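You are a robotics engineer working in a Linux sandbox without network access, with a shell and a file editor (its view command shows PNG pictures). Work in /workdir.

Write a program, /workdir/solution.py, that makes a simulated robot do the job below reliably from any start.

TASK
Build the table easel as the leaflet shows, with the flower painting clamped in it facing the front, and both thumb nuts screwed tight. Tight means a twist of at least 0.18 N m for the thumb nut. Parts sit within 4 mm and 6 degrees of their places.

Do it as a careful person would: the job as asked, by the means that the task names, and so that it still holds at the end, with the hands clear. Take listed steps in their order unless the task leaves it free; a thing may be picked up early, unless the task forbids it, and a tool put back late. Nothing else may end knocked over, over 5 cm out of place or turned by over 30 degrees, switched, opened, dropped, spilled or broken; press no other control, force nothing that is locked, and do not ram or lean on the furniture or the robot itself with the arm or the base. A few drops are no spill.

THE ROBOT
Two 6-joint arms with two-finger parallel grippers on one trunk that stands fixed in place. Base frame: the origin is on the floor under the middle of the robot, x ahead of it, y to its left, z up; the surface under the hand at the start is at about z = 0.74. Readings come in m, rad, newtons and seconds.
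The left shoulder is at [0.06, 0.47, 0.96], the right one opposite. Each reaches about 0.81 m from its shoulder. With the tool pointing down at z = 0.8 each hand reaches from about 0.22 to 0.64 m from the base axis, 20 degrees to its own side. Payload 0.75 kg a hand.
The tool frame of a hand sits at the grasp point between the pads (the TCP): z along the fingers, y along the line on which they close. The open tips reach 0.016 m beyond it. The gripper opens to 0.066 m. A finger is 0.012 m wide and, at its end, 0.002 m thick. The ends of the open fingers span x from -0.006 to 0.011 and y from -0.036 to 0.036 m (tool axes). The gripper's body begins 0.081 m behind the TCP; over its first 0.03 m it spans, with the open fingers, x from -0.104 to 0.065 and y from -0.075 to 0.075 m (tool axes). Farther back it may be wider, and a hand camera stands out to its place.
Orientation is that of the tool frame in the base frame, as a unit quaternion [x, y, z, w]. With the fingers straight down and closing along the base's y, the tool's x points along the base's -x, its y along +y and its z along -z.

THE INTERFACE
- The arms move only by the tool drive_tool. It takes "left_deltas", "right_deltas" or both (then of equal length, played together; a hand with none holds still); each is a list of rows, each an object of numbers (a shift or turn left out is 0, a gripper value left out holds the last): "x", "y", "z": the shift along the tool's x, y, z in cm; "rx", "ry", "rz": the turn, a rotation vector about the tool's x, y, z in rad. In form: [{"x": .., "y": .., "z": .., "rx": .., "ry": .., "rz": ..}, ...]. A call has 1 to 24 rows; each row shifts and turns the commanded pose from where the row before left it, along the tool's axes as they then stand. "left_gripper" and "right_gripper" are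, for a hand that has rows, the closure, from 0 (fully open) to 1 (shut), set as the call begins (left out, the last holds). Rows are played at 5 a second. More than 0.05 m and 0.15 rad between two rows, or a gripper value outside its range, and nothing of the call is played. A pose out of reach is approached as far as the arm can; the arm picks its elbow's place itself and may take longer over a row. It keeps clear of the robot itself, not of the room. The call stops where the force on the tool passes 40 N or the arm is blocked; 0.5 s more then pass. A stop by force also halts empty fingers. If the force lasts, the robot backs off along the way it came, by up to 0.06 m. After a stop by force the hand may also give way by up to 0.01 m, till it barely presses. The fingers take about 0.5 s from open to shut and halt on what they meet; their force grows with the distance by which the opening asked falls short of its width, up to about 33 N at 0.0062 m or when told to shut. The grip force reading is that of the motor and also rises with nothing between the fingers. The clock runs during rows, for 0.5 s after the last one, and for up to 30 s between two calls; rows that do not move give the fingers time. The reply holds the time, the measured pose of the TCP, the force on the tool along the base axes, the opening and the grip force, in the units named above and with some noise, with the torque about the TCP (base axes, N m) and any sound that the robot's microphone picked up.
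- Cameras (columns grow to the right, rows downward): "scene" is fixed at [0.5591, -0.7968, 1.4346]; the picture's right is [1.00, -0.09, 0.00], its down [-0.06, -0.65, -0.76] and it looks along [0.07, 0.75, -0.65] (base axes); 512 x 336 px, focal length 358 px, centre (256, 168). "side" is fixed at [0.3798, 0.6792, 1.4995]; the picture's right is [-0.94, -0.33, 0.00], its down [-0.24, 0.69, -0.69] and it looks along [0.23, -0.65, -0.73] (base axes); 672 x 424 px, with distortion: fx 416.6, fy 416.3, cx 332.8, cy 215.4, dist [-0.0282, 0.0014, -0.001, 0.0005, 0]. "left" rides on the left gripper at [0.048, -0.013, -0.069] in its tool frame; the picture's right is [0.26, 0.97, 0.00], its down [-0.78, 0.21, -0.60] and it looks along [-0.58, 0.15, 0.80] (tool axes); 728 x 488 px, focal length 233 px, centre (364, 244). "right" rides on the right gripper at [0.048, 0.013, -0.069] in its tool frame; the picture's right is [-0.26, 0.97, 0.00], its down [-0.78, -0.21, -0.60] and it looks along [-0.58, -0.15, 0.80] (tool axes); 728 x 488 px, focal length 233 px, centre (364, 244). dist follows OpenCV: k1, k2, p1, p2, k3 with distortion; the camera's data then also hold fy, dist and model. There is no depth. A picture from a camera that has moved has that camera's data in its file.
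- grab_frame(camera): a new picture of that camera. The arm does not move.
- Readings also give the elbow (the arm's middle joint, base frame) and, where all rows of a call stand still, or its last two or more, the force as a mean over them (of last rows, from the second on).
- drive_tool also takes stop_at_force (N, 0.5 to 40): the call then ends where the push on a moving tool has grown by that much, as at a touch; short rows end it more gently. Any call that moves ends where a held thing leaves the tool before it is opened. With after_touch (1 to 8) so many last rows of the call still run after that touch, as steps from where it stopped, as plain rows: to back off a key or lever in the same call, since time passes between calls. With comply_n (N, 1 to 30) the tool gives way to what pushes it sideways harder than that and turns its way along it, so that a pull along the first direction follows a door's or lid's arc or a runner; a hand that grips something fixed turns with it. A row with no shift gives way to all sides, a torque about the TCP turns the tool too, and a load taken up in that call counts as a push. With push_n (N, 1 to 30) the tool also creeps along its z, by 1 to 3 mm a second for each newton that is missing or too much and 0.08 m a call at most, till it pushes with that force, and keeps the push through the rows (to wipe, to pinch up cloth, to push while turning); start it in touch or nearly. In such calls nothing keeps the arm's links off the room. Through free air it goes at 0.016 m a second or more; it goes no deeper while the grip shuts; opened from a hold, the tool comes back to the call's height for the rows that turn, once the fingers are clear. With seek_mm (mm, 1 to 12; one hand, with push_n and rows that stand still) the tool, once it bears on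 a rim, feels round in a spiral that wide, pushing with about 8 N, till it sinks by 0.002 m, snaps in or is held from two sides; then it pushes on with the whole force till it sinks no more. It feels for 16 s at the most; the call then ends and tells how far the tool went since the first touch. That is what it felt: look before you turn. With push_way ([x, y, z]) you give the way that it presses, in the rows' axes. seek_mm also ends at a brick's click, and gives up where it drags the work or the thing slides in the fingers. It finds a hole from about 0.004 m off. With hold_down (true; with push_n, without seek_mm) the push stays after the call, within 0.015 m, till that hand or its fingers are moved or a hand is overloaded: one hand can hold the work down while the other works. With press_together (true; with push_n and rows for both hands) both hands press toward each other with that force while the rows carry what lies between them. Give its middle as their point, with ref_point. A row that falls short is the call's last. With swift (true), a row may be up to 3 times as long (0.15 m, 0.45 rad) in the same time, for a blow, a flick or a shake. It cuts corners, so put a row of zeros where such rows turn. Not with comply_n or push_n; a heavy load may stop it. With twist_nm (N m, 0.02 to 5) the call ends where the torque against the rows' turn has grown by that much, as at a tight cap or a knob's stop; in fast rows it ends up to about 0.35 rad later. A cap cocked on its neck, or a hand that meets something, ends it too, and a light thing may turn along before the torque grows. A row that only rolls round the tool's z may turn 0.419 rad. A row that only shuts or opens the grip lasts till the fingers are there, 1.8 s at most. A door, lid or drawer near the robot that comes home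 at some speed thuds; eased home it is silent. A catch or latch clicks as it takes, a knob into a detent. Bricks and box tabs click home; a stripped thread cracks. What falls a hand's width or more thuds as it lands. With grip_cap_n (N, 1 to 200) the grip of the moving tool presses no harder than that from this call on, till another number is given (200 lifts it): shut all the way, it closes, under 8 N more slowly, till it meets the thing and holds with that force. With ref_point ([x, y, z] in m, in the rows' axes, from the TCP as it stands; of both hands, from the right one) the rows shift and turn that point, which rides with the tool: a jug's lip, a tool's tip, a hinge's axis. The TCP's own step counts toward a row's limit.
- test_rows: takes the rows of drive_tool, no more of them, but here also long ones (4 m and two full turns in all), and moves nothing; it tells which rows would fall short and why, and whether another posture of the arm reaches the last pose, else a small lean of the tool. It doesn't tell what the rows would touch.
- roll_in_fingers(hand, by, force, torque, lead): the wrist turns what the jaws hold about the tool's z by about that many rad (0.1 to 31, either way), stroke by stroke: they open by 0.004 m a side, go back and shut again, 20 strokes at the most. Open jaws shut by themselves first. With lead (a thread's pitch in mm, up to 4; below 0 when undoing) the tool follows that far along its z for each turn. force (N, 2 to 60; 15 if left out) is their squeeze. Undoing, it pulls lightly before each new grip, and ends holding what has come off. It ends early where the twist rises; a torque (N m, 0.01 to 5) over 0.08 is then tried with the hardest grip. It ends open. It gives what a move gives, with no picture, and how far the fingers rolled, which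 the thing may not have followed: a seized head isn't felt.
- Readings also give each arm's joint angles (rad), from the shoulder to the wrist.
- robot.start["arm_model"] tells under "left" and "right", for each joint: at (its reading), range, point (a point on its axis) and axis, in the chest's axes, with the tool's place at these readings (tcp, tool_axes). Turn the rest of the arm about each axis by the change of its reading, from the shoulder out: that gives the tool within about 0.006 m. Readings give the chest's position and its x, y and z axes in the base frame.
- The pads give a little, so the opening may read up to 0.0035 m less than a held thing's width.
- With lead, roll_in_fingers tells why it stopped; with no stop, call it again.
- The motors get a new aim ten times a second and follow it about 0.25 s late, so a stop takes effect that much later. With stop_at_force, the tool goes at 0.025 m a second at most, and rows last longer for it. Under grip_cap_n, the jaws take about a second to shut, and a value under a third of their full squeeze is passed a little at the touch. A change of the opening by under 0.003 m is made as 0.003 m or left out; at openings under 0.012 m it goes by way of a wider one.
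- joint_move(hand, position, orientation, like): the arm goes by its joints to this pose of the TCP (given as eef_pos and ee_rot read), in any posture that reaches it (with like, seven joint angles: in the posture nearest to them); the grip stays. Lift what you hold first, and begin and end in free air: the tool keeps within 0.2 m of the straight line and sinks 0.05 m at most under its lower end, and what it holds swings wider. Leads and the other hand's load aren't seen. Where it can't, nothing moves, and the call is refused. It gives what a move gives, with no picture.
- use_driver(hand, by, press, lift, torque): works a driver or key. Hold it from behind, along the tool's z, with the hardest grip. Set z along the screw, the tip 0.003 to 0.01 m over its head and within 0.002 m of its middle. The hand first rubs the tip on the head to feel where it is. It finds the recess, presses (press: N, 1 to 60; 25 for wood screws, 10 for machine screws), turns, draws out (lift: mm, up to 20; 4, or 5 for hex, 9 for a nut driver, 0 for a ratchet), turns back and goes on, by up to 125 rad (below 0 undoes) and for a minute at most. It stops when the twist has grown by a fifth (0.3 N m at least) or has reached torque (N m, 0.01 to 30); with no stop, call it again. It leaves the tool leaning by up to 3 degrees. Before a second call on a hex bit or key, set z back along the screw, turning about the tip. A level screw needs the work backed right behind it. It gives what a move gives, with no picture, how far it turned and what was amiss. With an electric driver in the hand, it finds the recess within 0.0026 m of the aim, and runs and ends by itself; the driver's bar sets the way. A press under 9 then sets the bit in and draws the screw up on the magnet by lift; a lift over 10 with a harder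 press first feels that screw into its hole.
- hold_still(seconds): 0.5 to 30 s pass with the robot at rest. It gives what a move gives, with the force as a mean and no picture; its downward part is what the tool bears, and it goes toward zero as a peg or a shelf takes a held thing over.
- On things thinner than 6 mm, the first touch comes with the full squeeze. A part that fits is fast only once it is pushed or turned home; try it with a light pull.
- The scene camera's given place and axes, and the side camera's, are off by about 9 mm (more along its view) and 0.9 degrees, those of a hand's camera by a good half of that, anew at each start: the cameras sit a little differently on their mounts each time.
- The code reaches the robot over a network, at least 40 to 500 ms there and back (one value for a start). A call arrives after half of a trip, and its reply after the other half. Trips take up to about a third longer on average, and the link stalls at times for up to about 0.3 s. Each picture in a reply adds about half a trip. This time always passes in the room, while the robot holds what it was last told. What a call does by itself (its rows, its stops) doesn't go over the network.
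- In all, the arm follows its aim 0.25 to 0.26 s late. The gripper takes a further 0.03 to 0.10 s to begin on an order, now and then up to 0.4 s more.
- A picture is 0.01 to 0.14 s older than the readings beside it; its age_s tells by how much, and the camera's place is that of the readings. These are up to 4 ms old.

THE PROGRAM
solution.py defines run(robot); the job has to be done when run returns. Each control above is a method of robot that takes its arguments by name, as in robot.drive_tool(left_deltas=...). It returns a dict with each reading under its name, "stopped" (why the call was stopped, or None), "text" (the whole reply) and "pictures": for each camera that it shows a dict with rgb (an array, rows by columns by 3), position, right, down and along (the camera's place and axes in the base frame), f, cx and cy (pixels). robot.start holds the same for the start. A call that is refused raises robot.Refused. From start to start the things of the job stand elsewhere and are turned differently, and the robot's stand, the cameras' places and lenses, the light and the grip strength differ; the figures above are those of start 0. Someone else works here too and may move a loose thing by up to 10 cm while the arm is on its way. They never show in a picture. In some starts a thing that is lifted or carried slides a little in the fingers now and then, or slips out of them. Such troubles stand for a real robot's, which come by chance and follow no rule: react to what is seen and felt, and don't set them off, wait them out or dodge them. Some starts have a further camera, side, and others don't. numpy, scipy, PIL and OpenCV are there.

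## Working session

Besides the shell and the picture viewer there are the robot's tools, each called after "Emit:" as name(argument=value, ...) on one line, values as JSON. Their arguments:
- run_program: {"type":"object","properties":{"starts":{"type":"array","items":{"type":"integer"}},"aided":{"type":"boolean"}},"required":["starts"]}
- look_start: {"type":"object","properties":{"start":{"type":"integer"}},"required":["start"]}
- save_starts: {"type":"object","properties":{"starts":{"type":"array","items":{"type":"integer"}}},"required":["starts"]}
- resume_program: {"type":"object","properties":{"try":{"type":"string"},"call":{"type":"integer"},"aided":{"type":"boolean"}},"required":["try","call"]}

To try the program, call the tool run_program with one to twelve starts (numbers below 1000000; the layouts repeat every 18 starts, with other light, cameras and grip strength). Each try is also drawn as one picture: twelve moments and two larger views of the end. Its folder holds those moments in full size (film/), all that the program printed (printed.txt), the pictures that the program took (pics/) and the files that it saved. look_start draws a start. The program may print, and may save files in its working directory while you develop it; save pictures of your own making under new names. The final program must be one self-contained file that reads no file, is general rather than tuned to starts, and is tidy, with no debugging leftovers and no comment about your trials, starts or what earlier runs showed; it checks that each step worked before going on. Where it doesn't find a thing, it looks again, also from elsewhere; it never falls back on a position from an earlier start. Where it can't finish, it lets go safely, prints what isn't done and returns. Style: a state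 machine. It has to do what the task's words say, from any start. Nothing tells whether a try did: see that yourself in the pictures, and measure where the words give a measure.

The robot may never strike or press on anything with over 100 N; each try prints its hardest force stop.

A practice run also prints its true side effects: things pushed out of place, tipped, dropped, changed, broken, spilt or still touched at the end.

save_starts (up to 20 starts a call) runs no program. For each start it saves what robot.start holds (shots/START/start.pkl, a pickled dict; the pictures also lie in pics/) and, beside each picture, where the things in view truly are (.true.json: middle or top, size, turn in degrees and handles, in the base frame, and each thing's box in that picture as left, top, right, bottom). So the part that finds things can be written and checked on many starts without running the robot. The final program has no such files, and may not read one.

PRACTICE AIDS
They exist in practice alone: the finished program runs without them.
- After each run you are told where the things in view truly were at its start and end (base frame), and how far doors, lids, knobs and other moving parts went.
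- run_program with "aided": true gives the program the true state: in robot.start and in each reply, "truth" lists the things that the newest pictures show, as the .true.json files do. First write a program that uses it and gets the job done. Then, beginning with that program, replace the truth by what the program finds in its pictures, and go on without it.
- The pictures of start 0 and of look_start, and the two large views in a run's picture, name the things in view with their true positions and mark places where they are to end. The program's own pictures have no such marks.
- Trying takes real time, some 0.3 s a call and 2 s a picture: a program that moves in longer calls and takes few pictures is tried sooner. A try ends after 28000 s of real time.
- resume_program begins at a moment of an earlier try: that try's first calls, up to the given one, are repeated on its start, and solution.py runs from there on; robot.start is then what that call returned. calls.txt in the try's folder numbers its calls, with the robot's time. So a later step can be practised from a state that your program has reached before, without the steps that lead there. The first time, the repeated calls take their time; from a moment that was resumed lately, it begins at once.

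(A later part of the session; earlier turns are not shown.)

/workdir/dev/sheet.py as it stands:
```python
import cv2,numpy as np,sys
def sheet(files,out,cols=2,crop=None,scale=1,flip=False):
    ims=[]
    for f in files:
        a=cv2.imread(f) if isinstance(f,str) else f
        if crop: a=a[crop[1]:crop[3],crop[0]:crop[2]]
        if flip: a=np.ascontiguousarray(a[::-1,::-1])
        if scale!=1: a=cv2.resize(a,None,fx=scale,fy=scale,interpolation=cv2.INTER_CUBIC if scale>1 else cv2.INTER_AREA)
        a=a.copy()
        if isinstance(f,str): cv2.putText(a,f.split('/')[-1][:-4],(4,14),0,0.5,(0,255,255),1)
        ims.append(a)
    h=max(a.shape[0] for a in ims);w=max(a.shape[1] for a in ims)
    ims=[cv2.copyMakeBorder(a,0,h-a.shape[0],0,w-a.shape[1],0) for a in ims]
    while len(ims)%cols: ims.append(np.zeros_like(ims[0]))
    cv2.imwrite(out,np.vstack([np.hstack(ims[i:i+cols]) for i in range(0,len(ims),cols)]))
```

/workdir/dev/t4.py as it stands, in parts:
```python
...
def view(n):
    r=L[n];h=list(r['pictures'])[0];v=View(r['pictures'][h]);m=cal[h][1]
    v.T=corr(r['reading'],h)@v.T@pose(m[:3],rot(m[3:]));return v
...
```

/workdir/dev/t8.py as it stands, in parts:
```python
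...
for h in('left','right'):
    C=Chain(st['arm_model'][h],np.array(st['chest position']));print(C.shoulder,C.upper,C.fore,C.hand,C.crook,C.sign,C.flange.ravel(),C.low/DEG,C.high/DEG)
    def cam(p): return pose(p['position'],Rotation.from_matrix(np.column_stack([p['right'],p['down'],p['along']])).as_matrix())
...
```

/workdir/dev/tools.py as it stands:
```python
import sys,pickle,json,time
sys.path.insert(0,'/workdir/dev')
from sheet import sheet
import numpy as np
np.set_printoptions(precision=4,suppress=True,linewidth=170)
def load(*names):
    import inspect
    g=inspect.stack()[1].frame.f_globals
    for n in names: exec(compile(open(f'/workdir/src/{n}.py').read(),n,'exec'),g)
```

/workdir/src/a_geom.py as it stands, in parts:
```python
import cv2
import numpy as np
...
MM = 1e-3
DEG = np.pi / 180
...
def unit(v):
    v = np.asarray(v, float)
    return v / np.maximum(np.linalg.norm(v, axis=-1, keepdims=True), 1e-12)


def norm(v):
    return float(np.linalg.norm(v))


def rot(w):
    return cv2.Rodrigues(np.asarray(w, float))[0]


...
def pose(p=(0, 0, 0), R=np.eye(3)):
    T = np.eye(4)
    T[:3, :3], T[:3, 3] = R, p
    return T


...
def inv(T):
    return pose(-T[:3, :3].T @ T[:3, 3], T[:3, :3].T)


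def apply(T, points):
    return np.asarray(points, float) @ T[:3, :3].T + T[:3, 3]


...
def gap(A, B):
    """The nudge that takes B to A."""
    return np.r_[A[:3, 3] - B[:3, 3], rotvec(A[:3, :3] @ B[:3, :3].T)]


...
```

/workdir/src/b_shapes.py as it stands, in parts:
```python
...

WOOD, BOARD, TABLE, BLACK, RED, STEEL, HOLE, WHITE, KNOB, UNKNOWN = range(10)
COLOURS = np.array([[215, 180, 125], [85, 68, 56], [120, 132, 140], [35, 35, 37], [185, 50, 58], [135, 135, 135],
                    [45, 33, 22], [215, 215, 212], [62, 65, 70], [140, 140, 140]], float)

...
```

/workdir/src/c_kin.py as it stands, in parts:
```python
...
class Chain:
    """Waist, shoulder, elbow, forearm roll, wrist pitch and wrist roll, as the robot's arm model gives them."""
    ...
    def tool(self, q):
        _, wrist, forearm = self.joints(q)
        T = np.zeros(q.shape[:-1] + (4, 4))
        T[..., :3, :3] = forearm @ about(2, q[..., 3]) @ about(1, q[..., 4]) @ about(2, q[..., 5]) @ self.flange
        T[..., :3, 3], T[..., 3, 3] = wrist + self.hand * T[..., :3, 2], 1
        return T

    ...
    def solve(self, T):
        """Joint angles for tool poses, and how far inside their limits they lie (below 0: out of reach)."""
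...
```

```bash
cd /workdir; python - <<'EOF'
import re
s=open('src/b_shapes.py').read()
s=s.replace('''WOOD, BOARD, TABLE, BLACK, RED, STEEL, HOLE, WHITE, KNOB, UNKNOWN = range(10)
COLOURS = np.array([[215, 180, 125], [85, 68, 56], [120, 132, 140], [35, 35, 37], [185, 50, 58], [135, 135, 135],
                    [45, 33, 22], [215, 215, 212], [62, 65, 70], [140, 140, 140]], float)''','''WOOD, BOARD, TABLE, BLACK, RED, STEEL, HOLE, WHITE, KNOB, UNKNOWN = range(10)
COLOURS = np.array([[205, 162, 112], [80, 59, 45], [120, 120, 120], [40, 38, 36], [185, 50, 52], [140, 133, 128],
                    [45, 31, 20], [260, 245, 235], [66, 64, 65], [140, 135, 130]], float)''')
s+='''

class Body:
    """A shape at a pose; T is None while nobody knows where it is."""

    def __init__(self, name, shape, T=None):
        self.name, self.shape, self.T = name, shape, T

    def middle(self):
        return apply(self.T, (self.shape.low + self.shape.high) / 2)

    def corners(self):
        return apply(self.T, self.shape.corners)
'''
open('src/b_shapes.py','w').write(s)
EOF
cat > src/d_vision.py <<'EOF'


# ---------------------------------------------------------------- pictures

TABLE_Z = 0.74
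MIX = np.array([[1 / 3, 1 / 3, 1 / 3], [0.9, 0, -0.9], [0.6, -1.2, 0.6]], np.float32)
UNITS = np.array([MM] * 3 + [DEG] * 3)


def camera_pose(picture):
    axes = np.column_stack([picture['right'], picture['down'], picture['along']])
    return pose(picture['position'], Rotation.from_matrix(axes).as_matrix())


class View:
    """A picture with its camera's pose T (x right, y down, z along) and what rides in front of that camera."""

    def __init__(self, picture, T, gain):
        self.rgb, self.T, self.gain = picture['rgb'], T, gain
        self.f, self.centre = picture['f'], np.array([picture['cx'] - 0.5, picture['cy'] - 0.5])
        self.size = np.array(self.rgb.shape[1::-1])
        self.riders, self.others = [], []

    def colours(self):
        return self.rgb.astype(np.float32) * self.gain.astype(np.float32)

    @cached_property
    def image(self):
        return cv2.transform(self.colours(), MIX)

    def grippers(self):
        return [Body(b.name, b.shape, self.T @ b.T) for b in self.riders] + self.others

    def project(self, points):
        c = apply(inv(self.T), points)
        return c[..., :2] / np.maximum(c[..., 2:], 1e-4) * self.f + self.centre, c[..., 2]

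    def rays(self, pixels):
        return unit(np.c_[(pixels - self.centre) / self.f, np.ones(len(pixels))]) @ self.T[:3, :3].T

    def inside(self, pixels, margin=3):
        return np.all((pixels > margin) & (pixels < self.size - 1 - margin), axis=-1)


def sample(image, pixels):
    p = pixels.astype(np.float32)
    return cv2.remap(image, p[..., 0], p[..., 1], cv2.INTER_LINEAR, borderMode=cv2.BORDER_REPLICATE)


def cast(bodies, origin, rays):
    """Cast rays at bodies and the table: distance, expected colour, material, number of the body."""
    down = rays[:, 2] < -1e-3
    far = np.where(down, (TABLE_Z - 4 * MM - origin[2]) / np.where(down, rays[:, 2], -1), np.inf)
    material, up = np.where(far < 0.6, TABLE, UNKNOWN), np.ones(len(rays))
    which = np.full(len(rays), -1)
    for number, body in enumerate(bodies):
        t, n, m = body.shape.cast(apply(inv(body.T), origin), rays @ body.T[:3, :3])
        hit = t < far
        far[hit], material[hit], up[hit], which[hit] = t[hit], m[hit], n[hit] @ body.T[2, :3], number
    shade = np.interp(up, [-1, 0, 1], [0.35, 0.6, 1.0])
    return far, (COLOURS[material] * shade[:, None]) @ MIX.T, material, which


class Outline:
    """Points on the edges of one body that should show in a view, with the change of colour across them."""

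    def __init__(self, view, body, world, spacing=3.0, most=200, clear=1.6):
        shape, eye, bodies = body.shape, view.T[:3, 3], world + view.grippers()
        places = apply(body.T, shape.points)
        pixel, depth = view.project(places)
        along = view.project(apply(body.T, shape.points + shape.steps))[0] - pixel
        facing = np.einsum('nij,nj->ni', shape.normals, apply(inv(body.T), eye) - shape.points) > 0
        keep = (depth > 0.02) & view.inside(pixel) & np.where(shape.smooth, facing.sum(1) == 1, facing.any(1))
        run = np.cumsum(np.linalg.norm(along, axis=1) * keep)
        i = np.flatnonzero(keep & (np.diff(np.floor(run / max(spacing, run[-1] / (4 * most))), prepend=0) > 0))
        i = i[cast(bodies, eye, view.rays(pixel[i]))[0] > np.linalg.norm(places[i] - eye, axis=1) - 0.7 * MM]
        normal = unit(along[i]) @ np.array([[0, 1], [-1, 0]])
        beside = pixel[i] + np.array([-clear, -0.15, 0.15, clear])[:, None, None] * normal
        _, colour, material, _ = cast(bodies, eye, view.rays(beside.reshape(-1, 2)))
        colour, material = colour.reshape(4, -1, 3), material.reshape(4, -1)
        change = colour[2] - colour[1]
        stray = np.linalg.norm(colour[0] - colour[1], axis=1) + np.linalg.norm(colour[3] - colour[2], axis=1)
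        size = np.linalg.norm(change, axis=1)
        vague = np.isin(material[1:3], (TABLE, UNKNOWN, STEEL)).any(0) & np.isin(material[1:3], (WOOD, RED)).any(0)
        change[vague, 0] *= 0.3
        good = np.flatnonzero((size > 22) & (stray < 0.7 * size))
        good = good[np.unique(np.linspace(0, len(good) - 1, min(most, len(good))).astype(int))]
        self.view, self.body, self.points = view, body, shape.points[i[good]]
        self.normal, self.change = normal[good], change[good]

    def __len__(self):
        return len(self.points)

    def match(self, reach):
        """Look up to reach pixels across each edge for it; sets target and strength."""
        pixel = self.view.project(apply(self.body.T, self.points))[0]
        offsets = np.arange(-np.ceil(reach) - 2, np.ceil(reach) + 2.1, 0.5)
        along = self.normal @ np.array([[0, 1], [-1, 0]])
        line = pixel[:, None] + offsets[:, None] * self.normal[:, None]
        profile = sum(sample(self.view.image, line + k * along[:, None]) for k in (-1, 0, 1)) / 3
        slope = (profile[:, 4:] - profile[:, :-4] + profile[:, 3:-1] - profile[:, 1:-3]) / 1.5
        offsets = offsets[2:-2]
        size = np.linalg.norm(self.change, axis=1)
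        response = np.einsum('nkc,nc->nk', slope, self.change / size[:, None])
        peak = (response[:, 1:-1] >= response[:, :-2]) & (response[:, 1:-1] > response[:, 2:])
        fair = response[:, 1:-1] > 0.45 * np.linalg.norm(slope[:, 1:-1], axis=2)
        worth = np.minimum(response[:, 1:-1], 0.7 * size[:, None]) * np.exp(-0.7 * (offsets[1:-1] / reach) ** 2)
        worth = worth * (peak & fair)
        k, rows = worth.argmax(1) + 1, np.arange(len(pixel))
        a, b, c = (response[rows, k + d] for d in (-1, 0, 1))
        offset = offsets[k] + 0.25 * np.clip((a - c) / np.minimum(a - 2 * b + c, -1e-6), -1, 1)
        self.target = pixel + offset[:, None] * self.normal
        self.strength = np.clip(b / 25, 0.3, 1) * ((worth.max(1) > 0) & (b > np.maximum(6, 0.1 * size)))

    def misfit(self):
        """Distances from the targets in pixels, the points, and the distances' slopes by the points' places."""
        places = apply(self.body.T, self.points)
        c = apply(inv(self.view.T), places)
        z = np.maximum(c[:, 2:], 1e-3)
        r = np.sum((c[:, :2] / z * self.view.f + self.view.centre - self.target) * self.normal, axis=1)
        g = np.c_[self.normal, -np.sum(self.normal * c[:, :2], axis=1) / z[:, 0]] * self.view.f / z
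        return r, places, g @ self.view.T[:3, :3].T


class Slack:
    """Bodies or views that may move as one, by about sigma (mm, degrees) along and about the axes of a frame."""

    def __init__(self, members, sigma, frame=None):
        self.members, self.sigma = members, np.repeat(sigma, 6 // len(sigma)) * UNITS
        self.frame = members[0].T if frame is None else frame
        self.places = [inv(self.frame) @ m.T for m in members]
        self.x, self.certainty = np.zeros(6), np.diag(self.sigma ** -2.0)

    def move(self, x):
        self.x = x
        for member, place in zip(self.members, self.places):
            member.T = self.frame @ pose(x[:3], rot(x[3:])) @ place

    def slopes(self, places, gradients):
        axes = self.frame[:3, :3]
        return np.c_[gradients @ axes, np.cross(places - apply(self.frame, self.x[:3]), gradients) @ axes]


def fit(views, bodies, slacks, world, reaches=(7, 5, 3, 2)):
    """Use the slack till the bodies' edges lie on the pictures' edges. Gives each body's (share found, points)."""
    prior = np.concatenate([s.sigma for s in slacks]) ** -2.0
    for reach in reaches:
        outlines = [o for o in (Outline(v, b, world) for v in views for b in bodies) if len(o) > 2]
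        for o in outlines:
            o.match(reach)
        for _ in range(4):
            x = np.concatenate([s.x for s in slacks])
            H, g = np.diag(prior), prior * x
            for o in outlines:
                r, places, gradients = o.misfit()
                sides = [(o.body in s.members) - (o.view in s.members) for s in slacks]
                J = np.hstack([side * s.slopes(places, gradients) if side else np.zeros((len(r), 6))
                               for side, s in zip(sides, slacks)])
                weighted = J.T * (o.strength / (1 + (r / (0.25 * reach)) ** 2))
                H, g = H + weighted @ J, g + weighted @ r
            for s, new in zip(slacks, (x - np.linalg.solve(H, g)).reshape(-1, 6)):
                s.move(new)
    spread = np.linalg.inv(H)
    for k, s in enumerate(slacks):
        s.spread = spread[6 * k:6 * k + 6, 6 * k:6 * k + 6]
    hits = {b: np.concatenate([[]] + [(np.abs(o.misfit()[0]) < 1) & (o.strength > 0) for o in outlines if o.body is b])
            for b in bodies}
    return {b: (h.sum() / (len(h) + 3), len(h)) for b, h in hits.items()}


def hunt(views, slack, world, blurs=(4.0, 2.5, 1.5), tries=1500):
    """A wide random search within the slack for the place where the edges show best."""
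    dice, spread = np.random.default_rng(0), 1.0
    for blur in blurs:
        outlines = [o for o in (Outline(v, b, world, 5.0, 50) for v in views for b in slack.members) if len(o) > 2]
        xs = slack.x + dice.normal(size=(tries, 6)) * slack.sigma * spread * np.linspace(0, 1.3, tries)[:, None] ** 0.4
        turns, score = Rotation.from_rotvec(xs[:, 3:]).as_matrix(), np.zeros(tries)
        for o in outlines:
            local = apply(slack.places[slack.members.index(o.body)], o.points)
            pixels = o.view.project(apply(slack.frame, local @ turns.transpose(0, 2, 1) + xs[:, None, :3]))[0]
            image, step = cv2.GaussianBlur(o.view.image, (0, 0), blur), o.normal * blur
            response = np.sum((sample(image, pixels + step) - sample(image, pixels - step)) * o.change, axis=2)
            score += np.clip(response / (0.45 * np.sum(o.change ** 2, axis=1)), -0.3, 1).sum(1)
        count = sum(map(len, outlines))
        slack.move(xs[np.argmax(score / (count + 1) - 0.004 * np.sum((xs / slack.sigma) ** 2, axis=1))])
        spread *= 0.4
    return score.max() / (count + 5)
EOF
sed -i 's/^import cv2$/from functools import cached_property\n\nimport cv2/' src/a_geom.py
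cat > dev/draw.py <<'EOF'
def draw(view,world,scale=2,only=None,outlines=None,crop=None,gamma=1):
    rgb=view.rgb if gamma==1 else (255*(view.rgb/255.)**gamma).astype(np.uint8)
    im=cv2.resize(rgb[:,:,::-1],None,fx=scale,fy=scale,interpolation=cv2.INTER_CUBIC)
    def pt(p): return tuple(np.round(((p+0.5)*scale-0.5)*16).astype(int))
    bodies=world+view.grippers()
    for b in (bodies if only is None else only):
        sh,T=b.shape,b.T
        if not len(sh.points): continue
        w=apply(T,sh.points);px,d=view.project(w);eye=view.T[:3,3]
        facing=np.einsum('nij,nj->ni',sh.normals,apply(inv(T),eye)-sh.points)>0
        k=np.flatnonzero((d>0.02)&view.inside(px,0)&np.where(sh.smooth,facing.sum(1)==1,facing.any(1)))
        k=k[cast(bodies,eye,view.rays(px[k]))[0]>np.linalg.norm(w[k]-eye,axis=1)-0.7e-3]
        a=np.round((px[k]+0.5)*scale-0.5).astype(int); im[np.minimum(a[:,1],im.shape[0]-1),np.minimum(a[:,0],im.shape[1]-1)]=(0,255,0)
    for o in outlines or []:
        for p,f in zip(o.target,o.strength>0): cv2.circle(im,pt(p),16,(255,0,255) if f else (0,0,255),-1,8,4)
    if crop is not None: im=im[max(0,int(crop[1]*scale)):int(crop[3]*scale),max(0,int(crop[0]*scale)):int(crop[2]*scale)]
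    return im
EOF
cd dev; cat > t11.py <<'EOF'
from tools import *
load('a_geom','b_shapes','c_kin','d_vision')
exec(open('draw.py').read())
from scipy.optimize import least_squares
D=pickle.load(open('ba1.pkl','rb'))
CAM=[]
for run in('007_start7','007_start25'):
    L=pickle.load(open(f'/workdir/runs/{run}/log.pkl','rb'));st=L[0][1];L=dict(L[1:])
    for h in('left','right'):
        C=Chain(st['arm_model'][h],np.array(st['chest position']))
        T=pose(st[h+'_eef_pos'],Rotation.from_quat(st[h+'_ee_rot']).as_matrix());given=inv(T)@camera_pose(st['pictures'][h])
        V=[v for v in D['V'] if v['run']==run and v['cam']==h and v['med']<0.27 and v['n']>300]
        Q=np.array([C.solve(v['T0']@inv(given))[0] for v in V])
        for q,v in zip(Q,V):
            if v['reading'][h+'_joint angles'][5]<0: q[3:]=q[3]+np.pi,-q[4],q[5]+np.pi
        def res(x): 
            M=given@pose(x[6:9],rot(x[9:]));return np.r_[np.concatenate([gap(v['T'],t@M)/UNITS/[.5,.5,.5,.12,.12,.12] for v,t in zip(V,C.tool(Q+x[:6]))]),x[:6]/(2*DEG),x[6:]/UNITS/[5,5,5,.7,.7,.7]]
        s=least_squares(res,np.zeros(12),x_scale=0.01);x=s.x
        print(run,h,x[:6]/DEG,x[6:]/UNITS,np.sqrt((s.fun[:-12].reshape(-1,6)**2).mean(0)),'sd',np.sqrt(np.diag(np.linalg.inv(s.jac.T@s.jac)))[6:]/UNITS)
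        ims=[r['pictures'][h]['rgb'] for r in L.values() if h in r['pictures']]
        pic=dict(L[V[0]['name']]['pictures'][h]);pic['rgb']=np.percentile(ims,80,axis=0).astype(np.uint8)
        CAM.append(dict(h=h,run=run,given=given,mount=given@pose(x[6:9],rot(x[9:])),off=x[:6],pic=pic,op=V[0]['reading'][h+'_opening'],mx=np.max(ims[:6],0)))
pickle.dump(CAM,open('cam.pkl','wb'))
sheet([(255*(c['pic']['rgb'][:,:,::-1]/255.)**.6).astype(np.uint8) for c in CAM],'/workdir/v/a.png')
EOF
python t11.py
```

```text
007_start7 left [-0.7307  0.0733  0.0349  1.7543 -0.396  -0.0766] [-2.3602 -0.7169 -2.5567  0.1959  0.1545  0.1536] [1.823  1.8063 1.0226 1.3599 1.0852 0.9082] sd [0.6039 0.1463 0.1714 0.0265 0.3908 0.5277]
007_start7 right [ 0.9866  0.2504 -0.2425 -2.696  -0.284   1.8674] [ 7.2051 -2.5482  8.5684  0.2938  0.1694  0.2614] [1.3537 2.8724 1.1315 0.6017 0.818  0.6541] sd [0.5621 0.2658 0.2599 0.0425 0.3913 0.5294]
007_start25 left [-0.6637 -0.0254  0.1538  1.7715 -0.4164 -0.4925] [-1.2121 -1.2541 -8.2867 -0.2303 -0.2047 -0.2028] [1.4999 1.7985 1.0868 1.1661 1.122  0.8784] sd [0.646  0.1492 0.1902 0.028  0.392  0.526 ]
007_start25 right [ 0.9556  0.0087  0.0841 -2.7704 -0.302   1.3254] [-4.5555 -4.5966 -1.623   0.3778 -0.0718  0.2455] [0.7976 0.6745 0.7756 0.8195 0.5993 0.4724] sd [0.6266 0.1657 0.2161 0.0271 0.3894 0.5282]
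```

View /workdir/v/a.png

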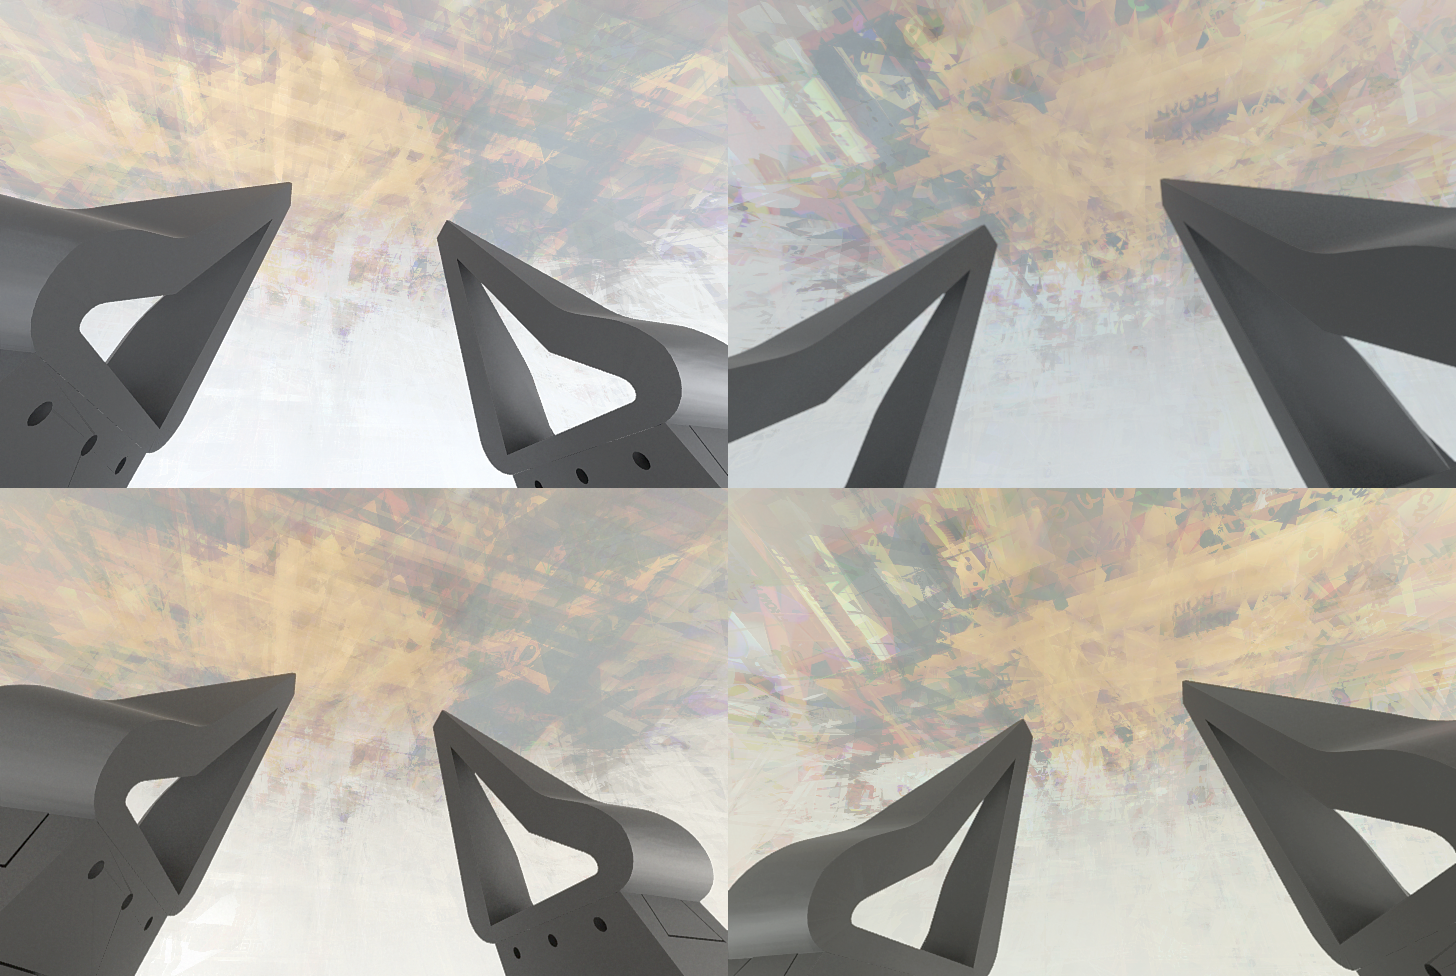

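```bash
cd /workdir/dev; cat > t12.py <<'EOF'
from tools import *
load('a_geom','b_shapes','c_kin','d_vision')
exec(open('draw.py').read())
from scipy.optimize import least_squares
CAM=pickle.load(open('cam.pkl','rb'))
L=dict(pickle.load(open('/workdir/runs/008_start25/log.pkl','rb'))[1:])
F0=dict(zt=15.5,xt0=-1.5,xt1=9,yt=2,xr0=-16.5,xr1=24.5,yi0=3,yi1=3,yo0=14,yo1=14,y0=0.0)
def corners(F,s):
    return np.array([(x,s*(F['y0']+y),F['zt']) for x in(F['xt0'],F['xt1']) for y in(0,F['yt'])]+[(F['xr0'],s*F['yi0'],-30),(F['xr0'],s*F['yo0'],-30),(F['xr1'],s*F['yi1'],-30),(F['xr1'],s*F['yo1'],-30)])
H=pose((0,0,2))
PIC=[(i,c['pic'],c['op']) for i,c in enumerate(CAM)]
for n in range(13,21):
    r=L['a%d'%n];h=list(r['pictures'])[0];PIC.append((2 if h=='left' else 3,r['pictures'][h],r['reading'][h+'_opening']))
# silhouette points of each picture: fit convex hull of projected corners
from scipy.spatial import ConvexHull as CH
def mounts(x): return [pose(R=rot(Z*x[11+7*i+6]))@c['mount']@pose(x[11+7*i:14+7*i],rot(x[14+7*i:17+7*i])) for i,c in enumerate(CAM)]
def segs(x,i,pic,op):
    F=dict(zip(F0,x[:11]));v=View(pic,mounts(x)[i],np.ones(3));return v,[v.project(corners(F,s)*MM+[0,s*op/2,0])[0] for s in(-1,1)]
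x=np.r_[list(F0.values()),np.zeros(28)]
for reach in(12,8,5,3,2):
    M=[]
    for i,pic,op in PIC:
        v,S=segs(x,i,pic,op);g=cv2.GaussianBlur(v.rgb.mean(2).astype(np.float32),(0,0),0.7)
        for s,P in enumerate(S):
            hv=CH(P).vertices
            for a,b in zip(hv,np.roll(hv,-1)):
                if a>3 and b>3: continue
                d=P[b]-P[a];l=norm(d);n=np.array([d[1],-d[0]])/l
                if l<6: continue
                t=np.linspace(0.15,0.85,4) if max(a,b)<4 else (np.linspace(0.03,0.8,25) if a<4 else np.linspace(0.2,0.97,25))
                p=P[a]+t[:,None]*d;o=np.arange(-reach-1,reach+1,0.1);pr=sample(g,p[:,None]+o[:,None]*n);sl=pr[:,12:]-pr[:,:-12];k=sl.argmax(1)
                ok=(sl.max(1)>20)&v.inside(p)
                M.append((len(M),i,pic,op,s,a,b,(p+o[k+6][:,None]*n)[ok]))
    def res(x):
        out=[];cache={}
        for _,i,pic,op,s,a,b,p in M:
            if id(pic) not in cache: cache[id(pic)]=segs(x,i,pic,op)[1]
            P=cache[id(pic)][s];d=unit(P[b]-P[a]);out.append((p-P[a])@np.array([d[1],-d[0]]))
        m=x[11:].reshape(4,7)
        return np.r_[np.concatenate(out),(x[:11]-list(F0.values()))/5,(m[:,:6]/UNITS/[.3,.3,.3,.06,.1,.1]).ravel(),m[:,6]/DEG/0.7]
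    s=least_squares(res,x,loss='soft_l1',f_scale=0.5,x_scale=np.r_[np.ones(11),np.full(28,1e-3)]);x=s.x
    print(reach,np.median(np.abs(s.fun)),np.std(s.fun),dict(zip(F0,x[:11].round(2).tolist())))
print(x[11:].reshape(4,7)/np.r_[UNITS,DEG])
for c,m in zip(CAM,mounts(x)): print(gap(inv(c['given'])@m,np.eye(4))/UNITS)
ims=[]
for i,pic,op in PIC[:4]+PIC[8:10]:
    v,S=segs(x,i,pic,op);im=cv2.resize((255*(v.rgb[:,:,::-1]/255.)**.6).astype(np.uint8),None,fx=2,fy=2)
    for P in S: cv2.polylines(im,[np.round((P[CH(P).vertices]*2+.5)*16).astype(int)],True,(0,255,0),1,8,4)
    ims.append(im[320:820,300:1200])
sheet(ims,'/workdir/v/a.png')
EOF
python t12.py
```

```text
12 0.1649919569142558 0.2768422224328727 {'zt': 16.03, 'xt0': -1.31, 'xt1': 8.52, 'yt': 1.69, 'xr0': -17.73, 'xr1': 17.84, 'yi0': 4.45, 'yi1': 3.38, 'yo0': 14.0, 'yo1': 21.75, 'y0': -0.04}
8 0.15538175508213473 0.24579378265612956 {'zt': 15.98, 'xt0': -1.26, 'xt1': 8.51, 'yt': 1.87, 'xr0': -17.78, 'xr1': 17.65, 'yi0': 4.48, 'yi1': 3.48, 'yo0': 14.0, 'yo1': 22.08, 'y0': -0.07}
5 0.16742521765347057 0.24802340506666873 {'zt': 15.94, 'xt0': -1.26, 'xt1': 8.53, 'yt': 1.86, 'xr0': -17.77, 'xr1': 17.71, 'yi0': 4.47, 'yi1': 3.59, 'yo0': 14.0, 'yo1': 21.87, 'y0': -0.08}
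3 0.16529180941276894 0.24567379554574828 {'zt': 15.9, 'xt0': -1.2, 'xt1': 8.55, 'yt': 1.91, 'xr0': -17.8, 'xr1': 17.64, 'yi0': 4.49, 'yi1': 3.56, 'yo0': 14.0, 'yo1': 22.08, 'y0': -0.1}
2 0.1758808444307772 0.2479767585917116 {'zt': 15.95, 'xt0': -1.23, 'xt1': 8.54, 'yt': 1.85, 'xr0': -17.78, 'xr1': 17.72, 'yi0': 4.47, 'yi1': 3.59, 'yo0': 14.0, 'yo1': 21.85, 'y0': -0.08}
[[-0.5298  0.2301 -0.0685 -0.0098 -0.0215  0.0075  0.1645]
 [ 0.3549 -0.061   0.1622 -0.0118  0.0384  0.0135  0.3992]
 [ 0.5942  0.0414  0.0101  0.0061  0.0265 -0.0084 -0.3465]
 [-0.7447 -0.1754 -0.077   0.0161 -0.0306 -0.0046 -0.1279]]
[-2.7427 -0.4923 -2.6263  0.186   0.0352  0.2933]
[ 7.8817 -2.5731  8.7559  0.2803 -0.0292  0.5963]
[-0.953  -1.208  -8.2696 -0.225   0.0287 -0.4892]
[-5.42   -4.7659 -1.6956  0.3941 -0.0265  0.1378]
```

View /workdir/v/a.png

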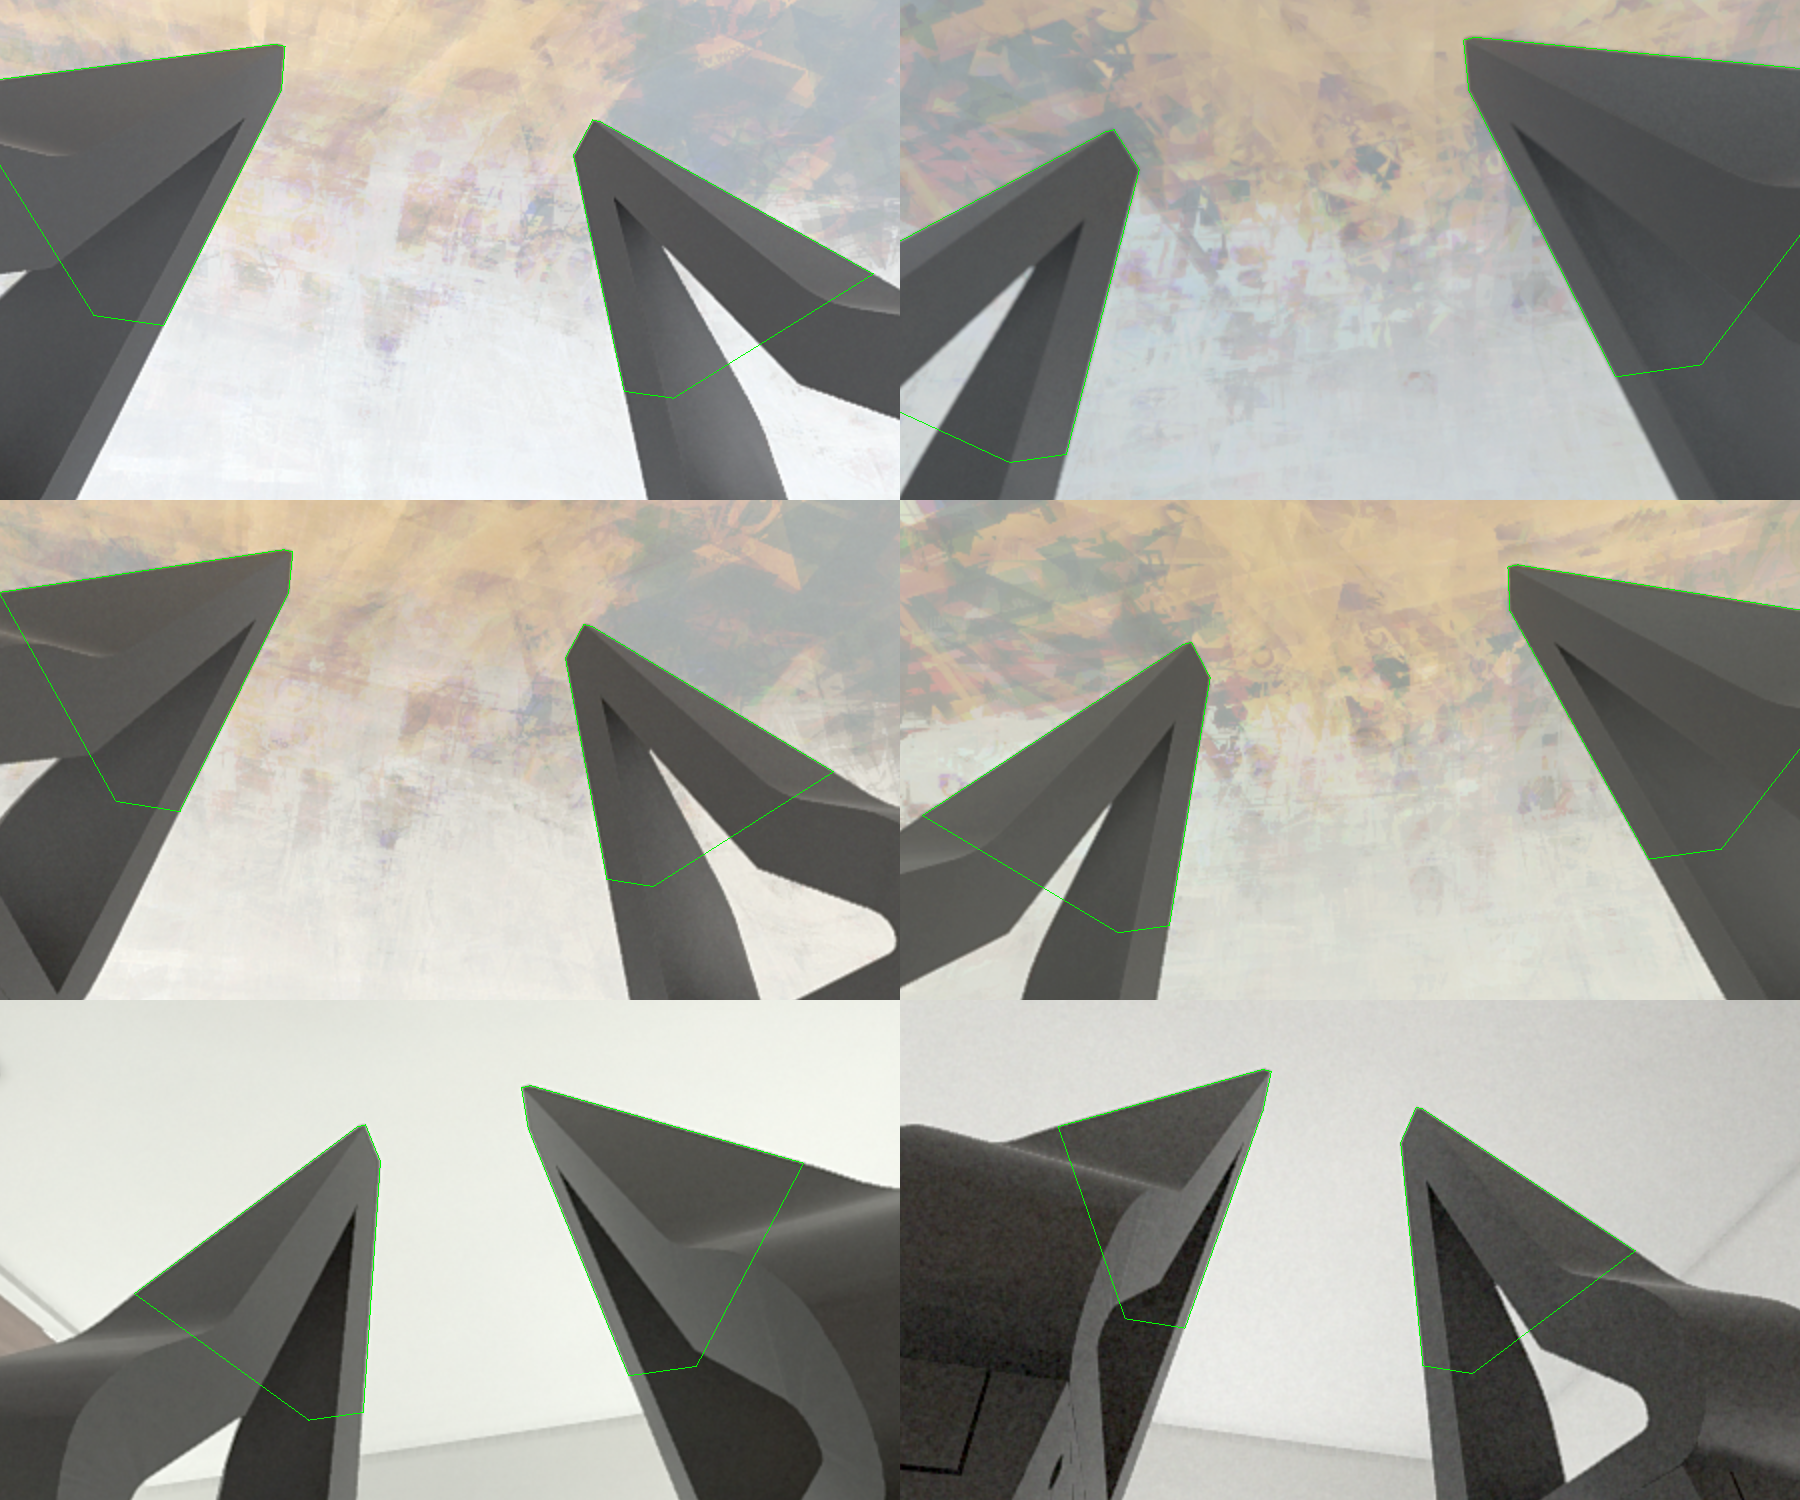

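```bash
cd /workdir/dev; python -c "
from tools import *
import cv2
sheet([cv2.resize(cv2.imread(f'/workdir/shots/{n}/pics/000_{c}.png'),(840,540)) for n,c in ((0,'scene'),(6,'scene'),(3,'side'),(13,'side'))],'/workdir/v/a.png',cols=2)
for n,c in ((0,'scene'),(6,'scene'),(3,'side'),(13,'side')): print(open(f'/workdir/shots/{n}/pics/000_{c}.json').read())
"
```

```text
{"position": [0.5591, -0.7968, 1.4346], "right": [0.9955, -0.0945, 0.0], "down": [-0.0619, -0.6519, -0.7558], "along": [0.0714, 0.7524, -0.6549], "f": 357.9, "cx": 256.0, "cy": 168.0, "age_s": 0.077}
{"position": [0.3793, 0.2814, 1.8165], "right": [-0.8202, -0.572, 0.0], "down": [-0.5561, 0.7975, -0.2341], "along": [0.1339, -0.192, -0.9722], "f": 296.0, "cx": 256.0, "cy": 168.0, "age_s": 0.023}
{"position": [0.1595, 0.6159, 1.7622], "right": [-0.831, -0.5563, 0.0], "down": [-0.442, 0.6602, -0.6073], "along": [0.3379, -0.5046, -0.7945], "f": 526.1, "cx": 332.8, "cy": 215.4, "fy": 525.8, "dist": [-0.0282, 0.0014, -0.001, 0.0005, 0], "model": "radial", "age_s": 0.088}
{"position": [0.4932, -0.7261, 1.5301], "right": [0.9846, -0.1747, 0.0], "down": [-0.1293, -0.7289, -0.6723], "along": [0.1174, 0.6619, -0.7403], "f": 405.0, "cx": 332.8, "cy": 215.4, "fy": 404.7, "dist": [-0.0282, 0.0014, -0.001, 0.0005, 0], "model": "radial", "age_s": 0.042}
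```

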